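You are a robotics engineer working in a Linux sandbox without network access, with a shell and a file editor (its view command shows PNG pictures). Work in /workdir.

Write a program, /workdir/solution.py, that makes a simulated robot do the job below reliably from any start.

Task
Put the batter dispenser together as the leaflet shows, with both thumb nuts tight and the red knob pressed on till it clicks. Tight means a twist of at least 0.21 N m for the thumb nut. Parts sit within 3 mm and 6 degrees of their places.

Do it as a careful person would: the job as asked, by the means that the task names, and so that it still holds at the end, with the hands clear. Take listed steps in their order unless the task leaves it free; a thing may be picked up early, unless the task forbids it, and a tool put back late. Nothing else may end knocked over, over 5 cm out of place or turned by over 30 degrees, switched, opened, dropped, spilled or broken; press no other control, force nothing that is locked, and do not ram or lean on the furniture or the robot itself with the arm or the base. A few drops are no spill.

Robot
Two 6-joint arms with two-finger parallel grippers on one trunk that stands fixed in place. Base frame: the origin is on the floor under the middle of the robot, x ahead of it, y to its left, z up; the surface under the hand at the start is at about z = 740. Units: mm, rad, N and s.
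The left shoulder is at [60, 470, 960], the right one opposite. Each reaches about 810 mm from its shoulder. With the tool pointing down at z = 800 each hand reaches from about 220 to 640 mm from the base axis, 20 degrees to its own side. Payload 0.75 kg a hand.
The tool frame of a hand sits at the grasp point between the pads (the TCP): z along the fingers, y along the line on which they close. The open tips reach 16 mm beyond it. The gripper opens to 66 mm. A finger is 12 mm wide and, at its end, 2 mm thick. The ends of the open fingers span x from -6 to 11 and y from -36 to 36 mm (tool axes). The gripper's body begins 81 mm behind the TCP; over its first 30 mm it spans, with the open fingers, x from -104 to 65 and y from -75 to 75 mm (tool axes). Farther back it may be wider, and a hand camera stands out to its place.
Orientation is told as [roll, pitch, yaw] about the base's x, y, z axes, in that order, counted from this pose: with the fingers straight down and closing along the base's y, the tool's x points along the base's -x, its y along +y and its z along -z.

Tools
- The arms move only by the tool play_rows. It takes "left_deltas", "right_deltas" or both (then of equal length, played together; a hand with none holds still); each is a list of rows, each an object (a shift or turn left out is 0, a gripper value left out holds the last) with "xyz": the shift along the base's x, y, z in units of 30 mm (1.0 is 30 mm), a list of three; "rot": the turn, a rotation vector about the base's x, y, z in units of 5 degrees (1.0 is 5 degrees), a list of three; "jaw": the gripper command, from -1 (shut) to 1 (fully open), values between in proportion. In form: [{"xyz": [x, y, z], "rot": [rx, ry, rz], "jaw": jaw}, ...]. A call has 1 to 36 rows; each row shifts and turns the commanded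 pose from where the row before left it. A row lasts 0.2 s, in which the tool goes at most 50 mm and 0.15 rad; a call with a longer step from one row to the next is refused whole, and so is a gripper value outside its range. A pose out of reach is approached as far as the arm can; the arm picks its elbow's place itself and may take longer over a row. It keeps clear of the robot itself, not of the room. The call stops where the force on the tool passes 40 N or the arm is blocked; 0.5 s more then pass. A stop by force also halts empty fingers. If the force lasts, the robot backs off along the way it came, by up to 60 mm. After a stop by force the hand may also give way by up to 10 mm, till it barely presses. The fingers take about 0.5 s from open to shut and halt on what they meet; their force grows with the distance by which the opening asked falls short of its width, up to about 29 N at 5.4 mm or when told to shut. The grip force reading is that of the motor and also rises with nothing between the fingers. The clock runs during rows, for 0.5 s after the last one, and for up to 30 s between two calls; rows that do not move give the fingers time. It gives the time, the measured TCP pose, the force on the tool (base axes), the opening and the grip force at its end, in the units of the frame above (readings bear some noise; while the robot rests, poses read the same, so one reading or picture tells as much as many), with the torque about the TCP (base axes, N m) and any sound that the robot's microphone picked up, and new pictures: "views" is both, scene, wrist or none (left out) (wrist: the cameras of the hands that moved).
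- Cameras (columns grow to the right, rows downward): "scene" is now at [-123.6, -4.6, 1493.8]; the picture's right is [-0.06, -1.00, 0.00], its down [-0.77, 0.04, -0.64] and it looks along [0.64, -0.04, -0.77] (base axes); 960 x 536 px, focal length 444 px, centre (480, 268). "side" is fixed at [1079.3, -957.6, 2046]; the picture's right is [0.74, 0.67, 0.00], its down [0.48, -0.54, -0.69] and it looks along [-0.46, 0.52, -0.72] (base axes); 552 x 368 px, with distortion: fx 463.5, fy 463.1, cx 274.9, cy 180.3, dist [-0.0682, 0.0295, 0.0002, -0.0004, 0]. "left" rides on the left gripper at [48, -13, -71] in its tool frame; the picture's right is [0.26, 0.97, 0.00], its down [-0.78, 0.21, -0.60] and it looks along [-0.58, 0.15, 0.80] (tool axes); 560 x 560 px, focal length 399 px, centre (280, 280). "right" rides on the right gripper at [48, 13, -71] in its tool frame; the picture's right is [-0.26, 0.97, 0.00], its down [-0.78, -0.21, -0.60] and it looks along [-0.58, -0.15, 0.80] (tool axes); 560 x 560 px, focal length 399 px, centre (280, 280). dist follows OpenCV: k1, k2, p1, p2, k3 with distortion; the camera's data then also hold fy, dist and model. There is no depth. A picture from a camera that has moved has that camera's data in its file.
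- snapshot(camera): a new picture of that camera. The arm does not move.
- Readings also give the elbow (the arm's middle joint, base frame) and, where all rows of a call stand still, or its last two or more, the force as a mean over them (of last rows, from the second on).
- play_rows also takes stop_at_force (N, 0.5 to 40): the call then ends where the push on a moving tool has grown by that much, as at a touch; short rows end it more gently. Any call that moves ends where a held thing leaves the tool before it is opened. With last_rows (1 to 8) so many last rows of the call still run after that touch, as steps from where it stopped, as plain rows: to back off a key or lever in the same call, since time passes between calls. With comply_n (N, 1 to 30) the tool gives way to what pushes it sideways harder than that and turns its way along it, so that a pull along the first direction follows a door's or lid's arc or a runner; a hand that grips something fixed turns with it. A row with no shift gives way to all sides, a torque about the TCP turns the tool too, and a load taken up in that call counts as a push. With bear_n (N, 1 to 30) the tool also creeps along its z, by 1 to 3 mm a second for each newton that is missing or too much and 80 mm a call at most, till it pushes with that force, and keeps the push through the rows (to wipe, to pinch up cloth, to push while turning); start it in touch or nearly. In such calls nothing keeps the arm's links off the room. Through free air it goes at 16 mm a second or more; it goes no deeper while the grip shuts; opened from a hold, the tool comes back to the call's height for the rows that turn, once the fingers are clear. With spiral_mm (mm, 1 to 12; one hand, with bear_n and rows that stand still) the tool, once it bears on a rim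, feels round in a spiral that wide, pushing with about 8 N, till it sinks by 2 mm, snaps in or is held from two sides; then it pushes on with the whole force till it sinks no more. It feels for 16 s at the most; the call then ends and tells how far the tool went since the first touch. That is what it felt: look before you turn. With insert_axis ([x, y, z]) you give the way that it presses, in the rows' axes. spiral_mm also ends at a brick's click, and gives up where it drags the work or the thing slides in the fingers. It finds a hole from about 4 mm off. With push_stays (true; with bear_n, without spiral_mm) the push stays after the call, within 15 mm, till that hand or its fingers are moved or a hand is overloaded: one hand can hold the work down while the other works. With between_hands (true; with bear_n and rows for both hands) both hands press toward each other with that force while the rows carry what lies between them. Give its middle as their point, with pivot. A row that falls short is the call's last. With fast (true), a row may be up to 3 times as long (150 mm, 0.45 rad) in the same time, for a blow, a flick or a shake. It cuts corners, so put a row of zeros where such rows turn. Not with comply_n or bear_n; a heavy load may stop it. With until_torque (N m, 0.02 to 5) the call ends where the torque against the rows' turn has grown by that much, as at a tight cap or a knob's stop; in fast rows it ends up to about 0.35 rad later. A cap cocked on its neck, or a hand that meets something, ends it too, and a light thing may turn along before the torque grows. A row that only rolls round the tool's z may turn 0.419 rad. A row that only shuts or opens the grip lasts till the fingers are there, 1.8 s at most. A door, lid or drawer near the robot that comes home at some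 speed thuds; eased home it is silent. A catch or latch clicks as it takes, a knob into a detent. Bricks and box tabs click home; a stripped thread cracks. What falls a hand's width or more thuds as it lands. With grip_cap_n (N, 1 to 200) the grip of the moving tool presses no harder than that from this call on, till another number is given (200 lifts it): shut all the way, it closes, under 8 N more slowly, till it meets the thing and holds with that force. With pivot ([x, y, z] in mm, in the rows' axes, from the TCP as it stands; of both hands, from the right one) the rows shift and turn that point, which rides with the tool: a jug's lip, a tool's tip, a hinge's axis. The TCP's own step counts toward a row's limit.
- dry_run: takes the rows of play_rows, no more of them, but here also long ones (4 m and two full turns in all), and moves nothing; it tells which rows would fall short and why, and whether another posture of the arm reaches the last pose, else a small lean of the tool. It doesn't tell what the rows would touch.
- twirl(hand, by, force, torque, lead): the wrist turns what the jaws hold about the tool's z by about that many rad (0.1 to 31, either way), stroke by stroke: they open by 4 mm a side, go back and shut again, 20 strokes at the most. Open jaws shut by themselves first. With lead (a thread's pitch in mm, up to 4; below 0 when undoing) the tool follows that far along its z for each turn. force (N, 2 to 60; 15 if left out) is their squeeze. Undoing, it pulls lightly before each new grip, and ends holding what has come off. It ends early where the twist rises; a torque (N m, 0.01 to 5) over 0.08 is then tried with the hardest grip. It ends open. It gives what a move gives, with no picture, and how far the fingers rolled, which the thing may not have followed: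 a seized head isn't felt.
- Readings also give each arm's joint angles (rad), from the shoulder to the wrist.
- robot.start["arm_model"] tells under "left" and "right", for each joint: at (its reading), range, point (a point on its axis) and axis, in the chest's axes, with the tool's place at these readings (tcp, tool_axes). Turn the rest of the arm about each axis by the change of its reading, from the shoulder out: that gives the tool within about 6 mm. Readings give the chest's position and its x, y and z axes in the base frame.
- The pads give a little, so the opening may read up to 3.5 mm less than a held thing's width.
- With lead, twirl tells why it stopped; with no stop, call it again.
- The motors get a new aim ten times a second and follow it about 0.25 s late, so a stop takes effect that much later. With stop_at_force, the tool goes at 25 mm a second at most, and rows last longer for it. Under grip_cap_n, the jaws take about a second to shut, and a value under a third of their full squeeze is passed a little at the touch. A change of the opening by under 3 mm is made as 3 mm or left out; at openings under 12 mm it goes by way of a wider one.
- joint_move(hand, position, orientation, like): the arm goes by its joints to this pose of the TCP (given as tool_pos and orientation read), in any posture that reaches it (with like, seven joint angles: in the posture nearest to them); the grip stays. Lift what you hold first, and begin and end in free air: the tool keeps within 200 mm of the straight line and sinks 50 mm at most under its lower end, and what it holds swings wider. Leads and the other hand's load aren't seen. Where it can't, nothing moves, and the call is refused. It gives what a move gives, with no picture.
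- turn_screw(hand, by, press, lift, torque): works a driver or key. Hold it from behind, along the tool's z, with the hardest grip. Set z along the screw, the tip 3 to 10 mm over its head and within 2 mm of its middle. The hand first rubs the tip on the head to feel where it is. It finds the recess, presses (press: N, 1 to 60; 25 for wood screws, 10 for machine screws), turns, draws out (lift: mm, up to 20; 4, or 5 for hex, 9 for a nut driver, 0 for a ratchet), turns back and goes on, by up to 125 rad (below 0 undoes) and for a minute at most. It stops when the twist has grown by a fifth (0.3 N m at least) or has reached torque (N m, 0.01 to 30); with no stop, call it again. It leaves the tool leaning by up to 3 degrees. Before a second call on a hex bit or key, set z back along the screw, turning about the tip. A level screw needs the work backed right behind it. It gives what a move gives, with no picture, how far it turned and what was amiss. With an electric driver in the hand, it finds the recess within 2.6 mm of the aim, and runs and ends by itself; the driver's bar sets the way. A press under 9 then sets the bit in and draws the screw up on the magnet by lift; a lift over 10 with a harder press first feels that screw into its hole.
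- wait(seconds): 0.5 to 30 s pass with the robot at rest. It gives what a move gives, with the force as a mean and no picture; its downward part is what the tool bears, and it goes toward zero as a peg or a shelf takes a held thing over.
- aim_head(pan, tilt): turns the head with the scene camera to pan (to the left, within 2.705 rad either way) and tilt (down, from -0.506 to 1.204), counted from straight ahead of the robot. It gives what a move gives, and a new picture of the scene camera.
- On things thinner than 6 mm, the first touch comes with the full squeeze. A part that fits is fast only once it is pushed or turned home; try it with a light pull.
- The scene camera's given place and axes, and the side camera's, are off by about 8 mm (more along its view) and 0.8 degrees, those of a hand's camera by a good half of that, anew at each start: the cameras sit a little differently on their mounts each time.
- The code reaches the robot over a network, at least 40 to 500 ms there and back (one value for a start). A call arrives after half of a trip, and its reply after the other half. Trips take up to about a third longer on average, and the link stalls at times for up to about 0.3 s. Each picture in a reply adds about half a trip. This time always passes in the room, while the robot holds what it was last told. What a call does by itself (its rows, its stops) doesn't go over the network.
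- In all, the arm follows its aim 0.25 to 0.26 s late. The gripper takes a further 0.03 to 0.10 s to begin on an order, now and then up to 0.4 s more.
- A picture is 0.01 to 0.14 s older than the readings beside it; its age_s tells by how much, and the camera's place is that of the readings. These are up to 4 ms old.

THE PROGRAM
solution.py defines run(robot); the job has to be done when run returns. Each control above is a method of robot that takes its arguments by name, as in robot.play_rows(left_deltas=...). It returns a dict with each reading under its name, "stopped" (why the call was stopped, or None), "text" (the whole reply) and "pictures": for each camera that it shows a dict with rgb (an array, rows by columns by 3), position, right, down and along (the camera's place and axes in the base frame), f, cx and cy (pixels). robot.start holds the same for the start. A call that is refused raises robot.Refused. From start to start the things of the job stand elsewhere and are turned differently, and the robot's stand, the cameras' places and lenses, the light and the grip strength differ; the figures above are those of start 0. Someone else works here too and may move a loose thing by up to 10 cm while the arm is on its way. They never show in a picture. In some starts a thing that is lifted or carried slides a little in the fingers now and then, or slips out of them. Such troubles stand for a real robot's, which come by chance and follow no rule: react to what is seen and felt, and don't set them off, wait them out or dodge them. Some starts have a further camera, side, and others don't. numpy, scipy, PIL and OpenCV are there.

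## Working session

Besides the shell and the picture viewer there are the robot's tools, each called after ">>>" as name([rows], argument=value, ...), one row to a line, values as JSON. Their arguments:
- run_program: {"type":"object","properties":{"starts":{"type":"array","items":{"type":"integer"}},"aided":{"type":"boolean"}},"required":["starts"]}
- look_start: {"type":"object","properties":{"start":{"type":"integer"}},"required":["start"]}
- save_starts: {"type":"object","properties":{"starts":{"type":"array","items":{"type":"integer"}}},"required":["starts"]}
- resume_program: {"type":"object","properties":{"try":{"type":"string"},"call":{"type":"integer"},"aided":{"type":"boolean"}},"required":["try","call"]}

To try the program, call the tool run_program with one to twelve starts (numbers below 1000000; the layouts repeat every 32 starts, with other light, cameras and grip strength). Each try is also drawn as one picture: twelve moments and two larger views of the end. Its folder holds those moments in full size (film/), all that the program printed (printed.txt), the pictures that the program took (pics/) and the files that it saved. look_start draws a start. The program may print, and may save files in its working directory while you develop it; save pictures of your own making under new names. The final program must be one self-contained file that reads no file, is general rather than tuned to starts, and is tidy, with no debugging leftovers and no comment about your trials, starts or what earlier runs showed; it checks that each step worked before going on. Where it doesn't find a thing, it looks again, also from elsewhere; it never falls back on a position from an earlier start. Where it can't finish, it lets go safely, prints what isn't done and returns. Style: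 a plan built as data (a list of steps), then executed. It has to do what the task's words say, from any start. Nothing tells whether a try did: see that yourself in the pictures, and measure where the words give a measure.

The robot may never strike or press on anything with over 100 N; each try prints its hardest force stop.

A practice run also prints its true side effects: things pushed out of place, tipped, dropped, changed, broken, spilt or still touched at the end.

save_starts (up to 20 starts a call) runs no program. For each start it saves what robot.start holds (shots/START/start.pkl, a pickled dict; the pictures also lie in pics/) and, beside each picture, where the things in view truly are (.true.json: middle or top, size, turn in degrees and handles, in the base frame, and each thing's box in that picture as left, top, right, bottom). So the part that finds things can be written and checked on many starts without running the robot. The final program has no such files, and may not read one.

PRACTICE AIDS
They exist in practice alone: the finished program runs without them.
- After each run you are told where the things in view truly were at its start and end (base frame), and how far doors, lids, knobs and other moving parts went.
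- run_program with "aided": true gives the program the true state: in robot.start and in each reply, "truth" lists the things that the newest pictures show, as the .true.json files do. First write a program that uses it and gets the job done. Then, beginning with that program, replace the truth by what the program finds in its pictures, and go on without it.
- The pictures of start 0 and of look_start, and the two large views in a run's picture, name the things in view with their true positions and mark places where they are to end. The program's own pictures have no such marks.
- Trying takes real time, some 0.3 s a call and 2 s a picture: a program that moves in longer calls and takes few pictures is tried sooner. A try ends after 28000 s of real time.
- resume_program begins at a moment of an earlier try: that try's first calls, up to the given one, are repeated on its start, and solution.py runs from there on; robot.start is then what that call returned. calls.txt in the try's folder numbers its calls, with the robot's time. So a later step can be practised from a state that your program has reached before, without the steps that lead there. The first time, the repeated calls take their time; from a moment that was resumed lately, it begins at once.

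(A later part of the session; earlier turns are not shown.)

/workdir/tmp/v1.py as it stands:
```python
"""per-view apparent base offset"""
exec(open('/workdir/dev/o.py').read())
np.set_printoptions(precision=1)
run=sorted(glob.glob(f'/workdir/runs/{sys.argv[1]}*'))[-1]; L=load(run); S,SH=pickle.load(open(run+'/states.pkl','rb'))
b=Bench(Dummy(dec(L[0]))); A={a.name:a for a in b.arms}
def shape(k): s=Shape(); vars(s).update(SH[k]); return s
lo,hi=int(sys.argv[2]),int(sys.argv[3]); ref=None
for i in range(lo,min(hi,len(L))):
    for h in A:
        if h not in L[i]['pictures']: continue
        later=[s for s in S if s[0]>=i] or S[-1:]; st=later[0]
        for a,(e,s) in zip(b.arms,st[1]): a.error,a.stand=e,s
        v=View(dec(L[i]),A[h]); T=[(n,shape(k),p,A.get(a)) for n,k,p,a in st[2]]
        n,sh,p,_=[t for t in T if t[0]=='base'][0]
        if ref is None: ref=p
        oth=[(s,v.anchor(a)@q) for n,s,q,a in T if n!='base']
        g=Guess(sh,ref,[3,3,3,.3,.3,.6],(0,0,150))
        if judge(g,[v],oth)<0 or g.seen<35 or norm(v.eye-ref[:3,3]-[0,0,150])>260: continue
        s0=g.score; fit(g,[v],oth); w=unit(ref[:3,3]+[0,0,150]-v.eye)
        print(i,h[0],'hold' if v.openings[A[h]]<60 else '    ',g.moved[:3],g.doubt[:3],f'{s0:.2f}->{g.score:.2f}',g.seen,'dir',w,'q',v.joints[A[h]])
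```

View /workdir/tmp/m.png

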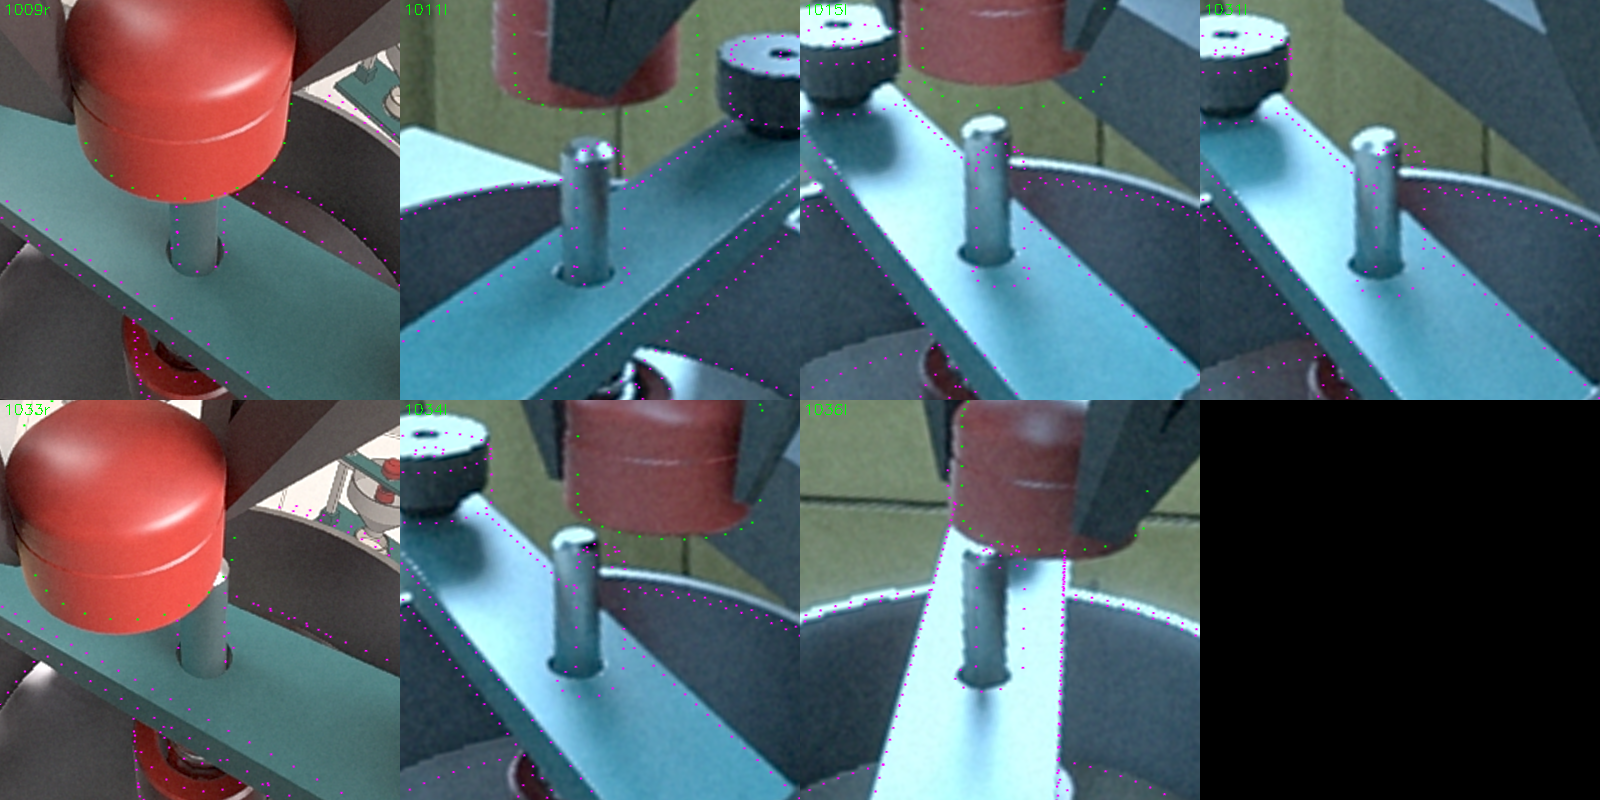

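```bash
cd /workdir && grep DONE runs/034_start38/notes.txt | tr '\n' ' '; python3 tmp/v1.py 034_start38 500 1130 | cut -c1-140
```

```text
[218] DONE find the parts [218] DONE move the parts that would be shut in [251] DONE set the cup in the low ring [295] DONE stand the first post in its socket [397] DONE stand the second post in its socket [438] DONE hang the funnel on the studs [476] DONE stand the valve rod in the funnel [510] DONE put the spring on the rod [571] DONE put the red ring on the rod [622] DONE lay the bar over the rod and the studs [656] DONE set the first thumb nut on [821] DONE tighten the first thumb nut [857] DONE set the second thumb nut on [995] DONE tighten the second thumb nut [1125] DONE set the red knob on the rod [1135] DONE press the knob till it clicks 503 l      [ 1.7  0.7 -0.4] [0.5 0.6 0.5] 0.33->0.59 96 dir [ 0.5 -0.7 -0.6] q [-1.   0.3  1.6 -0.1  0.5  0.1]
506 l      [-0.   0.7 -0.2] [0.5 0.3 0.4] 0.47->0.59 117 dir [ 0.8  0.1 -0.6] q [-1.3  0.8  0.8  0.7  1.5 -1.4]
509 r hold [-0.7  0.  -1.3] [0.3 0.3 0.6] 0.66->0.71 73 dir [-0.1 -0.1 -1. ] q [0.7 0.8 0.6 0.4 1.9 1.1]
510 l      [-0.1  0.6 -0.2] [0.5 0.3 0.4] 0.58->0.67 123 dir [ 0.8  0.1 -0.6] q [-1.3  0.8  0.8  0.7  1.5 -1.4]
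523 r hold [-0.6 -0.1 -1.7] [0.3 0.4 0.6] 0.47->0.63 37 dir [ 0.2  0.2 -1. ] q [ 0.9  0.6  1.   0.   1.5 -0.2]
525 l      [ 2.   1.  -0.7] [0.7 0.7 0.6] 0.42->0.64 118 dir [ 0.5 -0.7 -0.5] q [-1.   0.1  1.8 -0.1  0.5  0.1]
528 l      [-0.   0.9 -0.3] [0.7 0.3 0.5] 0.57->0.66 132 dir [ 0.8 -0.1 -0.5] q [-1.4  0.5  1.2  0.7  1.2 -1.3]
533 r hold [-1.  -0.3 -1.8] [0.3 0.3 0.4] 0.40->0.68 37 dir [ 0.2  0.3 -0.9] q [ 0.9  0.6  1.1  0.   1.5 -0.2]
534 l      [0.  0.8 0.1] [0.7 0.3 0.5] 0.59->0.66 130 dir [ 0.8 -0.1 -0.5] q [-1.4  0.5  1.2  0.7  1.2 -1.3]
540 r hold [-0.9 -0.1 -1.7] [0.3 0.3 0.4] 0.36->0.63 35 dir [ 0.2  0.3 -0.9] q [ 0.9  0.6  1.1  0.   1.5 -0.2]
545 l      [ 0.3  0.6 -0.2] [0.6 0.3 0.4] 0.63->0.70 159 dir [ 0.9 -0.1 -0.4] q [-1.4  0.5  1.3  0.8  1.1 -1.4]
553 l      [ 0.4  0.8 -0.1] [0.6 0.3 0.4] 0.58->0.68 160 dir [ 0.9 -0.1 -0.4] q [-1.4  0.5  1.3  0.8  1.1 -1.4]
556 l      [ 0.8 -0.7 -0.3] [0.4 0.8 0.5] 0.56->0.63 130 dir [ 0.3 -0.9 -0.4] q [-0.8  0.2  1.8 -0.8  0.6  1. ]
569 r hold [-0.5 -0.4 -1.8] [0.3 0.4 0.5] 0.46->0.67 47 dir [ 0.2  0.2 -1. ] q [ 0.9  0.6  1.1  0.   1.5 -0.2]
571 l      [ 0.6 -0.1 -0.8] [0.5 0.9 0.7] 0.61->0.68 109 dir [ 0.3 -0.8 -0.5] q [-0.8  0.2  1.7 -0.6  0.7  0.9]
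588 r      [-0.4  0.7 -1.9] [0.5 0.6 0.6] 0.38->0.73 114 dir [ 0.5  0.7 -0.6] q [ 0.8 -0.2  2.2  0.5  0.4 -0.6]
591 r      [-1.  -0.3 -1.5] [0.5 0.7 1. ] 0.50->0.63 79 dir [-0.4  0.5 -0.7] q [ 0.5  0.6  0.9  0.5  1.7 -1.7]
599 l hold [ 0.7 -1.2 -0.3] [0.2 0.4 0.7] 0.36->0.72 43 dir [ 0.1 -0.7 -0.7] q [-0.9  0.7  0.9 -0.3  1.3  0.7]
601 r      [-0.7 -0.2 -1.7] [0.9 0.8 0.4] 0.32->0.69 97 dir [-0.6  0.8 -0.3] q [ 0.4  0.8  1.   0.9  2.  -2.1]
604 r      [-1.  -0.6 -1.7] [1.1 1.3 0.5] 0.26->0.58 58 dir [-0.8  0.5 -0.4] q [ 0.5  0.9  0.7  1.   1.8 -1.8]
611 l hold [ 0.9 -0.4  0.5] [0.3 0.6 0.6] 0.42->0.56 72 dir [ 0.1 -0.8 -0.6] q [-0.9  0.7  1.  -0.3  1.2  0.7]
613 r      [-0.7 -0.2 -1.7] [0.4 0.5 0.6] 0.56->0.68 115 dir [-0.6  0.6 -0.6] q [ 0.5  0.7  0.8  0.4  2.  -2.2]
615 r      [-0.8 -0.  -2. ] [0.4 1.3 0.9] 0.44->0.62 43 dir [-0.2  0.7 -0.6] q [ 0.4  0.2  1.6  0.8  1.3 -1.6]
618 l hold [ 0.6 -1.2 -0. ] [0.2 0.5 0.6] 0.46->0.65 76 dir [ 0.1 -0.8 -0.6] q [-0.9  0.7  0.9 -0.3  1.3  0.7]
620 r      [-0.   0.2 -1.7] [0.3 0.7 0.6] 0.51->0.66 113 dir [ 0.1  0.8 -0.5] q [ 0.6  0.1  1.9  0.5  0.8 -0.9]
622 r      [-0.5 -0.5 -1.7] [0.5 1.6 1.5] 0.47->0.63 43 dir [-0.1  0.5 -0.8] q [ 0.6  0.3  1.3  0.5  1.4 -1.2]
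635 l hold [ 1.  -0.5 -0.3] [0.3 0.4 0.8] 0.54->0.74 107 dir [ 0.2 -0.7 -0.7] q [-0.9  0.7  0.9 -0.1  1.5  0.3]
637 r      [-0.9  0.1 -1.2] [0.9 0.7 0.7] 0.37->0.76 82 dir [ 0.8  0.2 -0.6] q [ 1.2 -0.   2.  -0.6  0.5  0.9]
643 l hold [ 0.6 -0.5 -0.6] [0.4 0.4 0.8] 0.67->0.73 94 dir [ 0.2 -0.8 -0.6] q [-0.9  0.7  0.9 -0.1  1.4  0.3]
644 r      [-0.8  0.5 -1.5] [1.  0.7 0.8] 0.32->0.79 68 dir [ 0.8  0.2 -0.6] q [ 1.2 -0.   2.  -0.6  0.5  0.9]
647 r      [-0.2 -0.3 -1.1] [1.2 0.9 0.9] 0.45->0.67 50 dir [-0.7  0.4 -0.6] q [ 0.5  0.9  0.6  0.8  1.8 -1.7]
650 l hold [ 0.5 -0.3 -0.3] [0.4 0.4 0.8] 0.72->0.76 111 dir [ 0.2 -0.7 -0.7] q [-0.9  0.7  0.9 -0.1  1.5  0.3]
652 r      [-0.5 -0.4 -1.3] [1.4 1.2 0.5] 0.33->0.69 54 dir [-0.8  0.5 -0.4] q [ 0.5  0.9  0.7  1.   1.8 -1.8]
656 r      [-0.6  0.3 -1.5] [1.6 0.7 0.5] 0.32->0.68 70 dir [ 1.   0.1 -0.3] q [ 1.4  0.1  2.1 -1.5  0.7  2.1]
722 l hold [ 0.9  0.8 -0.7] [0.7 0.3 0.9] 0.53->0.68 43 dir [ 0.5 -0.4 -0.8] q [-1.   0.7  0.9  0.3  1.5 -1.1]
724 r      [-0.5 -0.1 -1.1] [0.4 1.4 1.5] 0.64->0.72 56 dir [ 0.1  0.5 -0.8] q [ 0.7  0.1  1.6  0.5  1.2 -0.9]
728 r      [ 0.1  1.  -1.6] [0.8 0.4 0.3] 0.36->0.72 106 dir [ 0.9 -0.4 -0.3] q [ 1.5  0.6  1.4 -1.1  1.3  2. ]
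819 l hold [ 1.3  0.4 -0.2] [0.6 0.3 1. ] 0.50->0.68 63 dir [ 0.4 -0.4 -0.8] q [-1.   0.8  0.8  0.1  1.7 -1. ]
821 r      [ 0.1 -0.8 -1.1] [0.8 1.3 1.6] 0.57->0.68 53 dir [-0.3  0.5 -0.8] q [ 0.6  0.5  1.   0.5  1.6 -1.4]
835 r hold [-0.1  0.5 -2. ] [0.3 0.4 0.6] 0.50->0.76 84 dir [ 0.2  0.8 -0.6] q [ 0.7  0.2  1.8  0.2  0.9 -0.4]
837 l      [ 1.4  0.7 -0. ] [0.7 1.2 0.8] 0.38->0.66 62 dir [ 0.4 -0.6 -0.6] q [-1.   0.4  1.4 -0.5  0.7  0.7]
844 r hold [-0.6  0.7 -2. ] [0.4 0.4 0.6] 0.51->0.72 82 dir [ 0.2  0.8 -0.5] q [ 0.7  0.2  1.8  0.2  0.8 -0.4]
846 l      [ 0.4 -1.8  0.6] [0.4 1.3 0.7] 0.42->0.56 51 dir [-0.2 -0.7 -0.7] q [-0.7  0.7  1.  -0.8  1.2  1.3]
849 l      [ 0.2  1.1 -0.3] [1.4 0.4 0.5] 0.64->0.72 73 dir [ 0.9  0.2 -0.3] q [-1.5  0.8  1.   1.   1.3 -1.6]
852 r hold [-0.   0.7 -1.8] [0.2 0.4 0.6] 0.59->0.72 64 dir [ 0.2  0.7 -0.7] q [ 0.7  0.1  1.7  0.2  0.9 -0.4]
853 l      [ 0.9  1.  -0.1] [1.4 0.4 0.5] 0.59->0.70 74 dir [ 0.9  0.2 -0.3] q [-1.5  0.8  1.   1.   1.3 -1.6]
857 l      [ 1.3 -0.8  0.8] [0.3 0.7 0.4] 0.30->0.66 42 dir [ 0.1 -0.9 -0.4] q [-0.8  0.5  1.6 -1.4  0.8  1.7]
922 r hold [ 0.4 -0.1 -1.3] [0.3 0.4 0.8] 0.62->0.75 88 dir [-0.1  0.6 -0.8] q [ 0.8  0.3  1.4  0.   1.4 -1.3]
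993 r hold [-0.6 -0.1 -1.7] [0.3 0.4 0.8] 0.64->0.70 89 dir [-0.1  0.6 -0.8] q [ 0.8  0.3  1.4  0.   1.4 -1.3]
1009 r hold [-0.6  0.  -1.9] [0.4 0.4 0.6] 0.32->0.66 43 dir [ 0.4  0.3 -0.9] q [0.9 0.3 1.5 0.  1.  0.1]
1011 l      [ 1.7  1.  -0.7] [0.7 0.8 0.8] 0.42->0.65 77 dir [ 0.5 -0.7 -0.5] q [-1.   0.1  1.8 -0.1  0.5  0.1]
1015 l      [ 1.2 -3.   1.9] [0.7 1.3 0.9] 0.42->0.67 71 dir [-0.3 -0.8 -0.5] q [-0.6  0.8  0.8 -0.8  1.6  1.5]
1020 l      [0.6 0.4 0.2] [0.5 0.4 0.5] 0.70->0.78 177 dir [ 0.7 -0.5 -0.5] q [-1.1  0.5  1.3  0.1  1.2 -0.4]
1025 l      [ 0.8  0.3 -0.2] [0.6 0.3 0.5] 0.72->0.78 179 dir [ 0.8 -0.1 -0.6] q [-1.2  0.7  0.9  0.2  1.5 -1. ]
1029 r hold [-0.7 -0.1 -1.3] [0.6 0.4 0.8] 0.36->0.67 39 dir [ 0.6  0.  -0.8] q [1.  0.4 1.5 0.  1.  0.1]
1031 l      [ 0.5 -2.7  1.6] [0.5 1.2 0.9] 0.48->0.65 71 dir [-0.3 -0.8 -0.5] q [-0.6  0.8  0.8 -0.8  1.6  1.5]
1033 r hold [-0.5 -0.  -1.8] [0.4 0.5 0.6] 0.32->0.73 43 dir [ 0.5  0.3 -0.8] q [ 0.9  0.3  1.6 -0.   0.8  0.1]
1034 l      [ 0.7 -2.7  1.7] [0.6 1.2 0.8] 0.48->0.64 73 dir [-0.3 -0.8 -0.5] q [-0.6  0.8  0.8 -0.8  1.6  1.5]
1036 l      [ 0.7 -0.7 -0. ] [0.3 1.4 0.9] 0.57->0.64 71 dir [ 0.1 -0.8 -0.5] q [-0.7  0.3  1.6 -0.8  0.9  1.3]
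1063 r      [-0.   0.5 -1.6] [0.4 0.4 0.4] 0.53->0.75 158 dir [ 0.5  0.7 -0.5] q [ 0.9  0.1  1.9  0.1  0.9 -0.2]
1066 r      [-0.3  0.5 -1.1] [0.4 0.4 0.5] 0.63->0.78 169 dir [ 0.5 -0.7 -0.5] q [ 1.2  0.9  0.6 -0.2  1.8  1.9]
1069 r      [-0.3 -0.2 -1.6] [0.6 0.4 0.5] 0.62->0.77 171 dir [-0.7  0.5 -0.5] q [ 0.6  0.7  0.9  0.2  1.7 -2. ]
1082 r hold [-0.7  0.2 -1.6] [0.3 0.4 0.6] 0.37->0.70 45 dir [ 0.3  0.3 -0.9] q [0.9 0.4 1.3 0.  1.2 0.1]
1084 l      [ 1.6  1.  -0.6] [0.7 0.7 0.7] 0.42->0.69 82 dir [ 0.5 -0.7 -0.5] q [-1.   0.2  1.8 -0.1  0.5  0.1]
1088 l      [-0.2  0.9 -0. ] [0.8 0.4 0.6] 0.66->0.75 104 dir [ 0.8 -0.1 -0.5] q [-1.4  0.5  1.2  0.7  1.2 -1.3]
1104 l      [0.8 0.2 0. ] [0.5 0.4 0.5] 0.68->0.75 176 dir [ 0.7 -0.5 -0.5] q [-1.1  0.5  1.3  0.   1.2 -0.4]
1111 r hold [-0.2  0.1 -2.1] [0.3 0.4 0.7] 0.45->0.73 44 dir [ 0.3  0.2 -0.9] q [0.9 0.4 1.3 0.  1.2 0.1]
1116 l      [0.1 0.8 0.3] [0.8 0.3 0.5] 0.66->0.74 109 dir [ 0.8 -0.1 -0.5] q [-1.4  0.5  1.2  0.7  1.2 -1.3]
1122 r hold [-0.1  0.1 -1.8] [0.3 0.4 0.5] 0.45->0.69 35 dir [ 0.3  0.3 -0.9] q [0.9 0.4 1.4 0.  1.2 0.1]
1125 r hold [-0.2  0.  -1.7] [0.3 0.5 0.6] 0.50->0.73 46 dir [ 0.3  0.3 -0.9] q [0.9 0.4 1.4 0.  1.2 0.1]
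```

```bash
cd /workdir; wc -l src/*.py dev/tail.py; cat mk.sh; cat src/10_base.py src/40_arm.py
```

```text
   162 src/10_base.py
   135 src/20_shape.py
    70 src/25_parts.py
   135 src/30_view.py
   204 src/32_fit.py
    56 src/35_calib.py
   179 src/40_arm.py
    99 src/50_room.py
   120 src/55_kinds.py
   137 src/60_cell.py
   162 src/65_eyes.py
   143 src/70_skills.py
   341 src/80_build.py
    56 src/90_plan.py
    39 dev/tail.py
  2038 total
cat src/*.py dev/tail.py $1 > solution.py
"""Puts the batter dispenser together with two soft, uncalibrated arms.

The program first calibrates both arms from their hand cameras' pictures. It
then finds every part by fitting a model of its edges to those pictures, and
works through PLAN. Lengths are mm; a pose is a 4 x 4 matrix.
"""
from contextlib import suppress
from copy import copy
from functools import cached_property
from itertools import chain, dropwhile, product, zip_longest
from typing import NamedTuple

import cv2
import numpy as np
from scipy import ndimage
from scipy.spatial import cKDTree
from scipy.spatial.transform import Rotation

HANDS = ("left", "right")
TABLE = 740.0
DOWN = np.diag([-1.0, 1.0, -1.0])
UP = np.array([0.0, 0.0, 1.0])
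norm = np.linalg.norm


class Trouble(Exception):
    """A step did not go as it should."""


# ---------------------------------------------------------------- geometry

def frame(p=(0, 0, 0), R=None):
    """Pose(s) from position(s) and rotation(s)."""
    p = np.asarray(p, float)
    R = np.eye(3) if R is None else R
    T = np.zeros(np.broadcast_shapes(p.shape[:-1], R.shape[:-2]) + (4, 4))
    T[..., :3, :3], T[..., :3, 3], T[..., 3, 3] = R, p, 1
    return T


def inverse(T):
    R = np.swapaxes(T[..., :3, :3], -1, -2)
    return frame(-(R @ T[..., :3, 3:])[..., 0], R)


def carry(T, points):
    """The points, given in the frame(s) T, in T's parent frame."""
    points = np.asarray(points, float)
    if points.ndim == 1:
        return T[..., :3, :3] @ points + T[..., :3, 3]
    return points @ np.swapaxes(T[..., :3, :3], -1, -2) + T[..., None, :3, 3]


def about(axis, angle):
    """Rotation(s) by angle (rad) about the axis 0, 1 or 2."""
    c, s = np.cos(angle), np.sin(angle)
    R = np.zeros(np.shape(angle) + (3, 3))
    i, j = (axis + 1) % 3, (axis + 2) % 3
    R[..., axis, axis] = 1
    R[..., i, i], R[..., i, j], R[..., j, i], R[..., j, j] = c, -s, s, c
    return R


def spin(degrees):
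    return about(2, np.radians(degrees))


def turn(degrees):
    """Rotation from a rotation vector in degrees."""
    return cv2.Rodrigues(np.radians(np.asarray(degrees, float)))[0]


def turn_of(R):
    return np.degrees(Rotation.from_matrix(R).as_rotvec())


def unit(v):
    return v / (norm(v, axis=-1, keepdims=True) + 1e-12)


def nudge(T, x):
    """T shifted by x[:3] and turned by x[3:] about its own origin, in the parent's axes."""
    return frame(T[:3, 3] + x[:3], turn(x[3:]) @ T[:3, :3])


def gap(A, B):
    """The nudge that takes B to A."""
    return np.r_[A[:3, 3] - B[:3, 3], turn_of(A[:3, :3] @ B[:3, :3].T)]


def raised(T, dz):
    return frame([0, 0, dz]) @ T


def pointing(heading, lean=0.0):
    """Tool axes with the fingers down, their tips leaning by `lean` toward `heading`."""
    return spin(heading) @ about(1, -np.radians(lean)) @ DOWN


def tilt_of(T):
    return np.degrees(np.arccos(np.clip(T[2, 2], -1, 1)))


def yaw_of(T):
    return np.degrees(np.arctan2(T[1, 0], T[0, 0]))


def grid(*axes):
    """Every combination of the given values, one to a row."""
    return np.stack(np.meshgrid(*axes, indexing="ij"), -1).reshape(-1, len(axes)).astype(float)


class Links:
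    """An arm's kinematics as the motors read them, with the elbow up."""

    LOW = np.array([-2.0, -1.2, 0.5, -1.7, 0.3, -2.8])
    HIGH = np.array([2.0, 1.17, 2.7, 1.7, 2.1, 2.8])

    def __init__(self, start, hand):
        model = start["arm_model"][hand]
        shoulder, elbow, wrist = np.array(model["point"])[[1, 3, 5]]
        self.shoulder = shoulder + start["chest position"]
        self.upper, self.fore = norm(elbow - shoulder), norm(wrist - elbow)
        self.hand = norm(model["tcp"] - wrist)
        out = unit((wrist - shoulder)[:2]) @ (elbow - shoulder)[:2]
        self.bend = np.arctan2(out, (elbow - shoulder)[2]) - model["at"][1]
        self.key, self.signs = hand + "_joint angles", np.where([1, 0, 0, 1, 0, 1], np.sign(model["axis"][0][2]), 1)

    def read(self, reply):
        return self.signs * np.delete(reply[self.key], 2)

    def chain(self, q):
        """Tool pose, elbow, wrist and the forearm's axes."""
        plane = about(2, q[..., 0])
        elbow = self.shoulder + self.upper * (plane @ about(1, q[..., 1] + self.bend))[..., 2]
        fore = plane @ about(1, q[..., 1] + q[..., 2])
        wrist = elbow + self.fore * fore[..., 2]
        R = fore @ about(2, q[..., 3]) @ about(1, q[..., 4]) @ about(2, q[..., 5])
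        return frame(wrist + self.hand * R[..., 2], R), elbow, wrist, fore

    def pose(self, q):
        return self.chain(np.asarray(q, float))[0]

    def joints(self, T):
        """Joint angles for the pose(s); NaN where out of reach."""
        w = T[..., :3, 3] - self.hand * T[..., :3, 2] - self.shoulder
        out, high = np.hypot(w[..., 0], w[..., 1]), w[..., 2]
        a, b = self.upper, self.fore
        with np.errstate(invalid="ignore"):
            fold = np.arccos((out ** 2 + high ** 2 - a * a - b * b) / (2 * a * b))
        q1 = np.arctan2(w[..., 1], w[..., 0])
        q2 = np.arctan2(out, high) - np.arctan2(b * np.sin(fold), a + b * np.cos(fold)) - self.bend
        q3 = fold + self.bend
        M = np.swapaxes(about(2, q1) @ about(1, q2 + q3), -1, -2) @ T[..., :3, :3]
        return np.stack([q1, q2, q3, np.arctan2(M[..., 1, 2], M[..., 0, 2]),
                         np.arccos(np.clip(M[..., 2, 2], -1, 1)),
                         np.arctan2(M[..., 2, 1], -M[..., 2, 0])], -1)

    def room(self, q):
        """How far (rad) the joints are inside their limits; negative where they are not."""
        return np.nan_to_num(np.minimum(q - self.LOW, self.HIGH - q).min(-1), nan=-1)

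# ---------------------------------------------------------------- moving an arm

class Arm:
    """One arm, moved to true poses in spite of its errors, sag and friction.

    `error` holds the joints' zero errors (degrees), the nudge of the camera on its mount
    and that of the shoulder, six values each. How far the joints trail their aim is learnt on the way, in `lag`: an
    offset of the command (6), each joint's friction (6), sag (6) and a drifting rest (6).
    """

    ERROR_SPREAD = np.array([0.7, 0.5, 0.5, 2.3, 2.3, 2.5, 3.2, 3.2, 3.2, 0.3, 0.3, 0.3, 1, 1, 1, 0.15, 0.15, 0.01])
    OFFSET_SPREAD = np.array([3, 3, 4, 10, 10, 10.0])

    def __init__(self, bench, name):
        self.bench, self.name, self.links = bench, name, Links(bench.reply, name)
        self.error, self.stand = np.zeros(18), np.eye(4)
        self.lag = np.r_[0, 0, -8, 0, 0, 0, 3, 13, 6.5, 2, 2.5, 3, -20, -6, 0, -7, -3, -13, np.zeros(6)]
        self.doubt = np.diag(np.r_[self.OFFSET_SPREAD, 1.5, 3, 2, 1, 1, 1, [5] * 6, [2] * 6] ** 2)
        self.aim = self.q

    @property
    def other(self):
        return next(arm for arm in self.bench.arms if arm is not self)

    @property
    def q(self):
        return self.links.read(self.bench.reply)

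    @property
    def tool(self):
        return self.place(self.q)

    @property
    def opening(self):
        return float(self.reading("gripper_width"))

    def reading(self, what):
        return np.array(self.bench.reply[f"{self.name}_{what}"])

    @property
    def root(self):
        return self.stand @ nudge(frame(self.links.shoulder), self.error[12:]) @ frame(-self.links.shoulder)

    @property
    def rest(self):
        """Where the tool waits, out of the other arm's way."""
        side = np.sign(self.links.shoulder[1])
        return self.stand @ frame([290, 410 * side, 1030], pointing(-15 * side, 10))

    def place(self, q):
        """The tool's true pose at these joint readings."""
        return self.root @ self.links.pose(q + np.radians(self.error[:6]))

    def camera(self, q, mount):
        return self.place(q) @ nudge(mount, self.error[6:12])

    def joints(self, T):
        return self.links.joints(inverse(self.root) @ T) - np.radians(self.error[:6])

    def trailing(self, q, way):
        """The matrix that takes `lag` to the joints' lag (mrad) when they come to q by `way`."""
        T, elbow, wrist, fore = self.links.chain(q)
        shoulder, level, R = self.links.shoulder, about(2, q[0])[:, 1], T[:3, :3]
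        axes = np.array([UP, level, level, fore[:, 2], (fore @ about(2, q[3]))[:, 1], R[:, 2]])
        levers = T[:3, 3] - np.array([shoulder, shoulder, elbow, wrist, wrist, wrist])
        back = np.linalg.inv(np.vstack([np.cross(axes, levers).T, axes.T]))
        links, sag = [unit(elbow - shoulder), fore[:, 2], R[:, 2]], np.zeros((6, 6))
        for k, (joint, link) in enumerate([(1, 0), (1, 1), (1, 2), (2, 1), (2, 2), (3, 2)]):
            sag[joint, k] = -np.cross(axes[joint], links[link])[2]
        return np.c_[1000 * back[:, :3], back[:, 3:] @ R, np.diag(way), sag, np.eye(6)]

    def play(self, path, opening=None, pressing=False, **options):
        """Runs along a path of joint readings; tells whether it got to the end unstopped."""
        start = last = self.q
        aims, way = [self.aim], np.zeros(6)
        for q in path:
            moves = abs(q - last) > 8e-4
            way, last = np.where(moves, np.sign(q - last), way), np.where(moves, q, last)
            aims.append(np.where(moves, q + self.trailing(q, way) @ self.lag / 1000, aims[-1]))
        peak = aims[-1]
        aims += [peak, peak, peak - 0.8 * way * self.lag[6:12] / 1000]
        self.aim = aims[-1]
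        if not self.send(self.links.pose(aims), opening, options):
            self.restart()
            return False
        moved = norm(self.q - start)
        self.doubt += np.diag(np.r_[[0.1 + 0.5 * moved] * 3, [0] * 15, [0.3 + 5 * moved] * 6] ** 2)
        if not pressing and way.any():
            H = self.trailing(self.q, way)[way != 0]
            gain = self.doubt @ H.T @ np.linalg.inv(H @ self.doubt @ H.T + 2 ** 2 * np.eye(len(H)))
            self.lag += gain @ (1000 * (peak - self.q)[way != 0] - H @ self.lag)
            self.lag[6:12] = np.clip(self.lag[6:12], 0.5, 20)
            self.doubt -= gain @ H @ self.doubt
        return True

    def send(self, poses, opening, options):
        """Commands the moves from each pose to the next, a row each where that will do; tells whether all were made."""
        rows = []
        for a, b in zip(poses, poses[1:]):
            step = gap(b, a) / np.repeat([30, 5], 3)
            count = int(max(norm(step[:3]), norm(step[3:])) / 1.6) + 1
            rows += [{"xyz": list(step[:3] / count), "rot": list(step[3:] / count)} for _ in range(count)]
        if opening is not None:
            rows[0]["jaw"] = opening / 33 - 1
        for first in range(0, len(rows), 36):
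            reply = self.bench.call("play_rows", **{self.name + "_deltas": rows[first:first + 36]}, **options)
            if reply["stopped"] or "out of reach" in reply["text"]:
                return False
        return True

    def restart(self):
        """After a stop the arm is held where it has got to."""
        self.aim = self.q + self.trailing(self.q, np.zeros(6)) @ self.lag / 1000
        self.doubt[:6, :6] += np.diag(self.OFFSET_SPREAD ** 2) / 4

    def follow(self, waypoints, step=30.0, **options):
        """Runs through joint waypoints in rows of `step` mm, easing to rest at the last."""
        waypoints = np.vstack([self.q, waypoints])
        marks = np.linspace(0, len(waypoints) - 1, 12 * (len(waypoints) - 1) + 1)
        fine = np.array([np.interp(marks, np.arange(len(waypoints)), q) for q in waypoints.T]).T
        poses = self.links.pose(fine)
        turns = Rotation.from_matrix(poses[1:, :3, :3] @ np.swapaxes(poses[:-1, :3, :3], 1, 2)).magnitude()
        far = np.r_[0, np.cumsum(np.maximum(norm(np.diff(poses[:, :3, 3], axis=0), axis=1), 300 * turns))]
        left = [0.0]
        while left[-1] < far[-1]:
            left.append(left[-1] + min(step, 1.5 + left[-1]))
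        path = np.array([np.interp(far[-1] - np.array(left[-2::-1] or left), far, q) for q in fine.T]).T
        return self.play(path, **options)

    def line(self, start, end):
        """Joint readings along the straight way between two tool poses."""
        way = gap(end, start)
        count = int(max(norm(way[:3]) / 15, norm(way[3:]) / 4)) + 1
        return self.joints(np.array([nudge(start, way * (i + 1) / count) for i in range(count)]))

    def slide(self, T, step=20.0, **options):
        path = self.line(self.tool, T)
        if self.links.room(path).min() < -0.06:
            raise Trouble(f"the {self.name} arm does not reach")
        return self.follow(path, step, **options)

    def settle(self, T, within=0.6, tries=4):
        """Goes to T in free air and corrects what friction leaves."""
        for _ in range(tries):
            miss = gap(self.tool, T)
            if max(norm(miss[:2]), abs(miss[2]) / 2, norm(miss[3:])) < within:
                return
            self.slide(T)

    def grip(self, opening, force=200):
        """Opens or shuts the fingers; gives the opening that they come to."""
        rows = [{"jaw": opening / 33 - 1}] + [{}] * (2 if force == 200 else 6)
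        self.bench.call("play_rows", **{self.name + "_deltas": rows}, grip_cap_n=force)
        return self.opening

    def look(self):
        self.bench.call("snapshot", camera=self.name)
        return View(self.bench.reply, self)


class Bench:
    """The robot, its latest readings and its two arms."""

    def __init__(self, robot):
        self.robot, self.reply, self.sounds = robot, dict(robot.start), []
        self.arms = [Arm(self, name) for name in HANDS]
        for arm in self.arms:
            arm.first_view = View(self.reply, arm)

    def call(self, control, **arguments):
        try:
            reply = getattr(self.robot, control)(**arguments)
        except self.robot.Refused as refusal:
            raise Trouble(f"the robot refused: {refusal}") from refusal
        self.reply = {**self.reply, "stopped": None, **reply}
        if reply.get("heard"):
            self.sounds.append(reply["heard"])
            note("HEARD", reply["heard"])
        return self.reply
```

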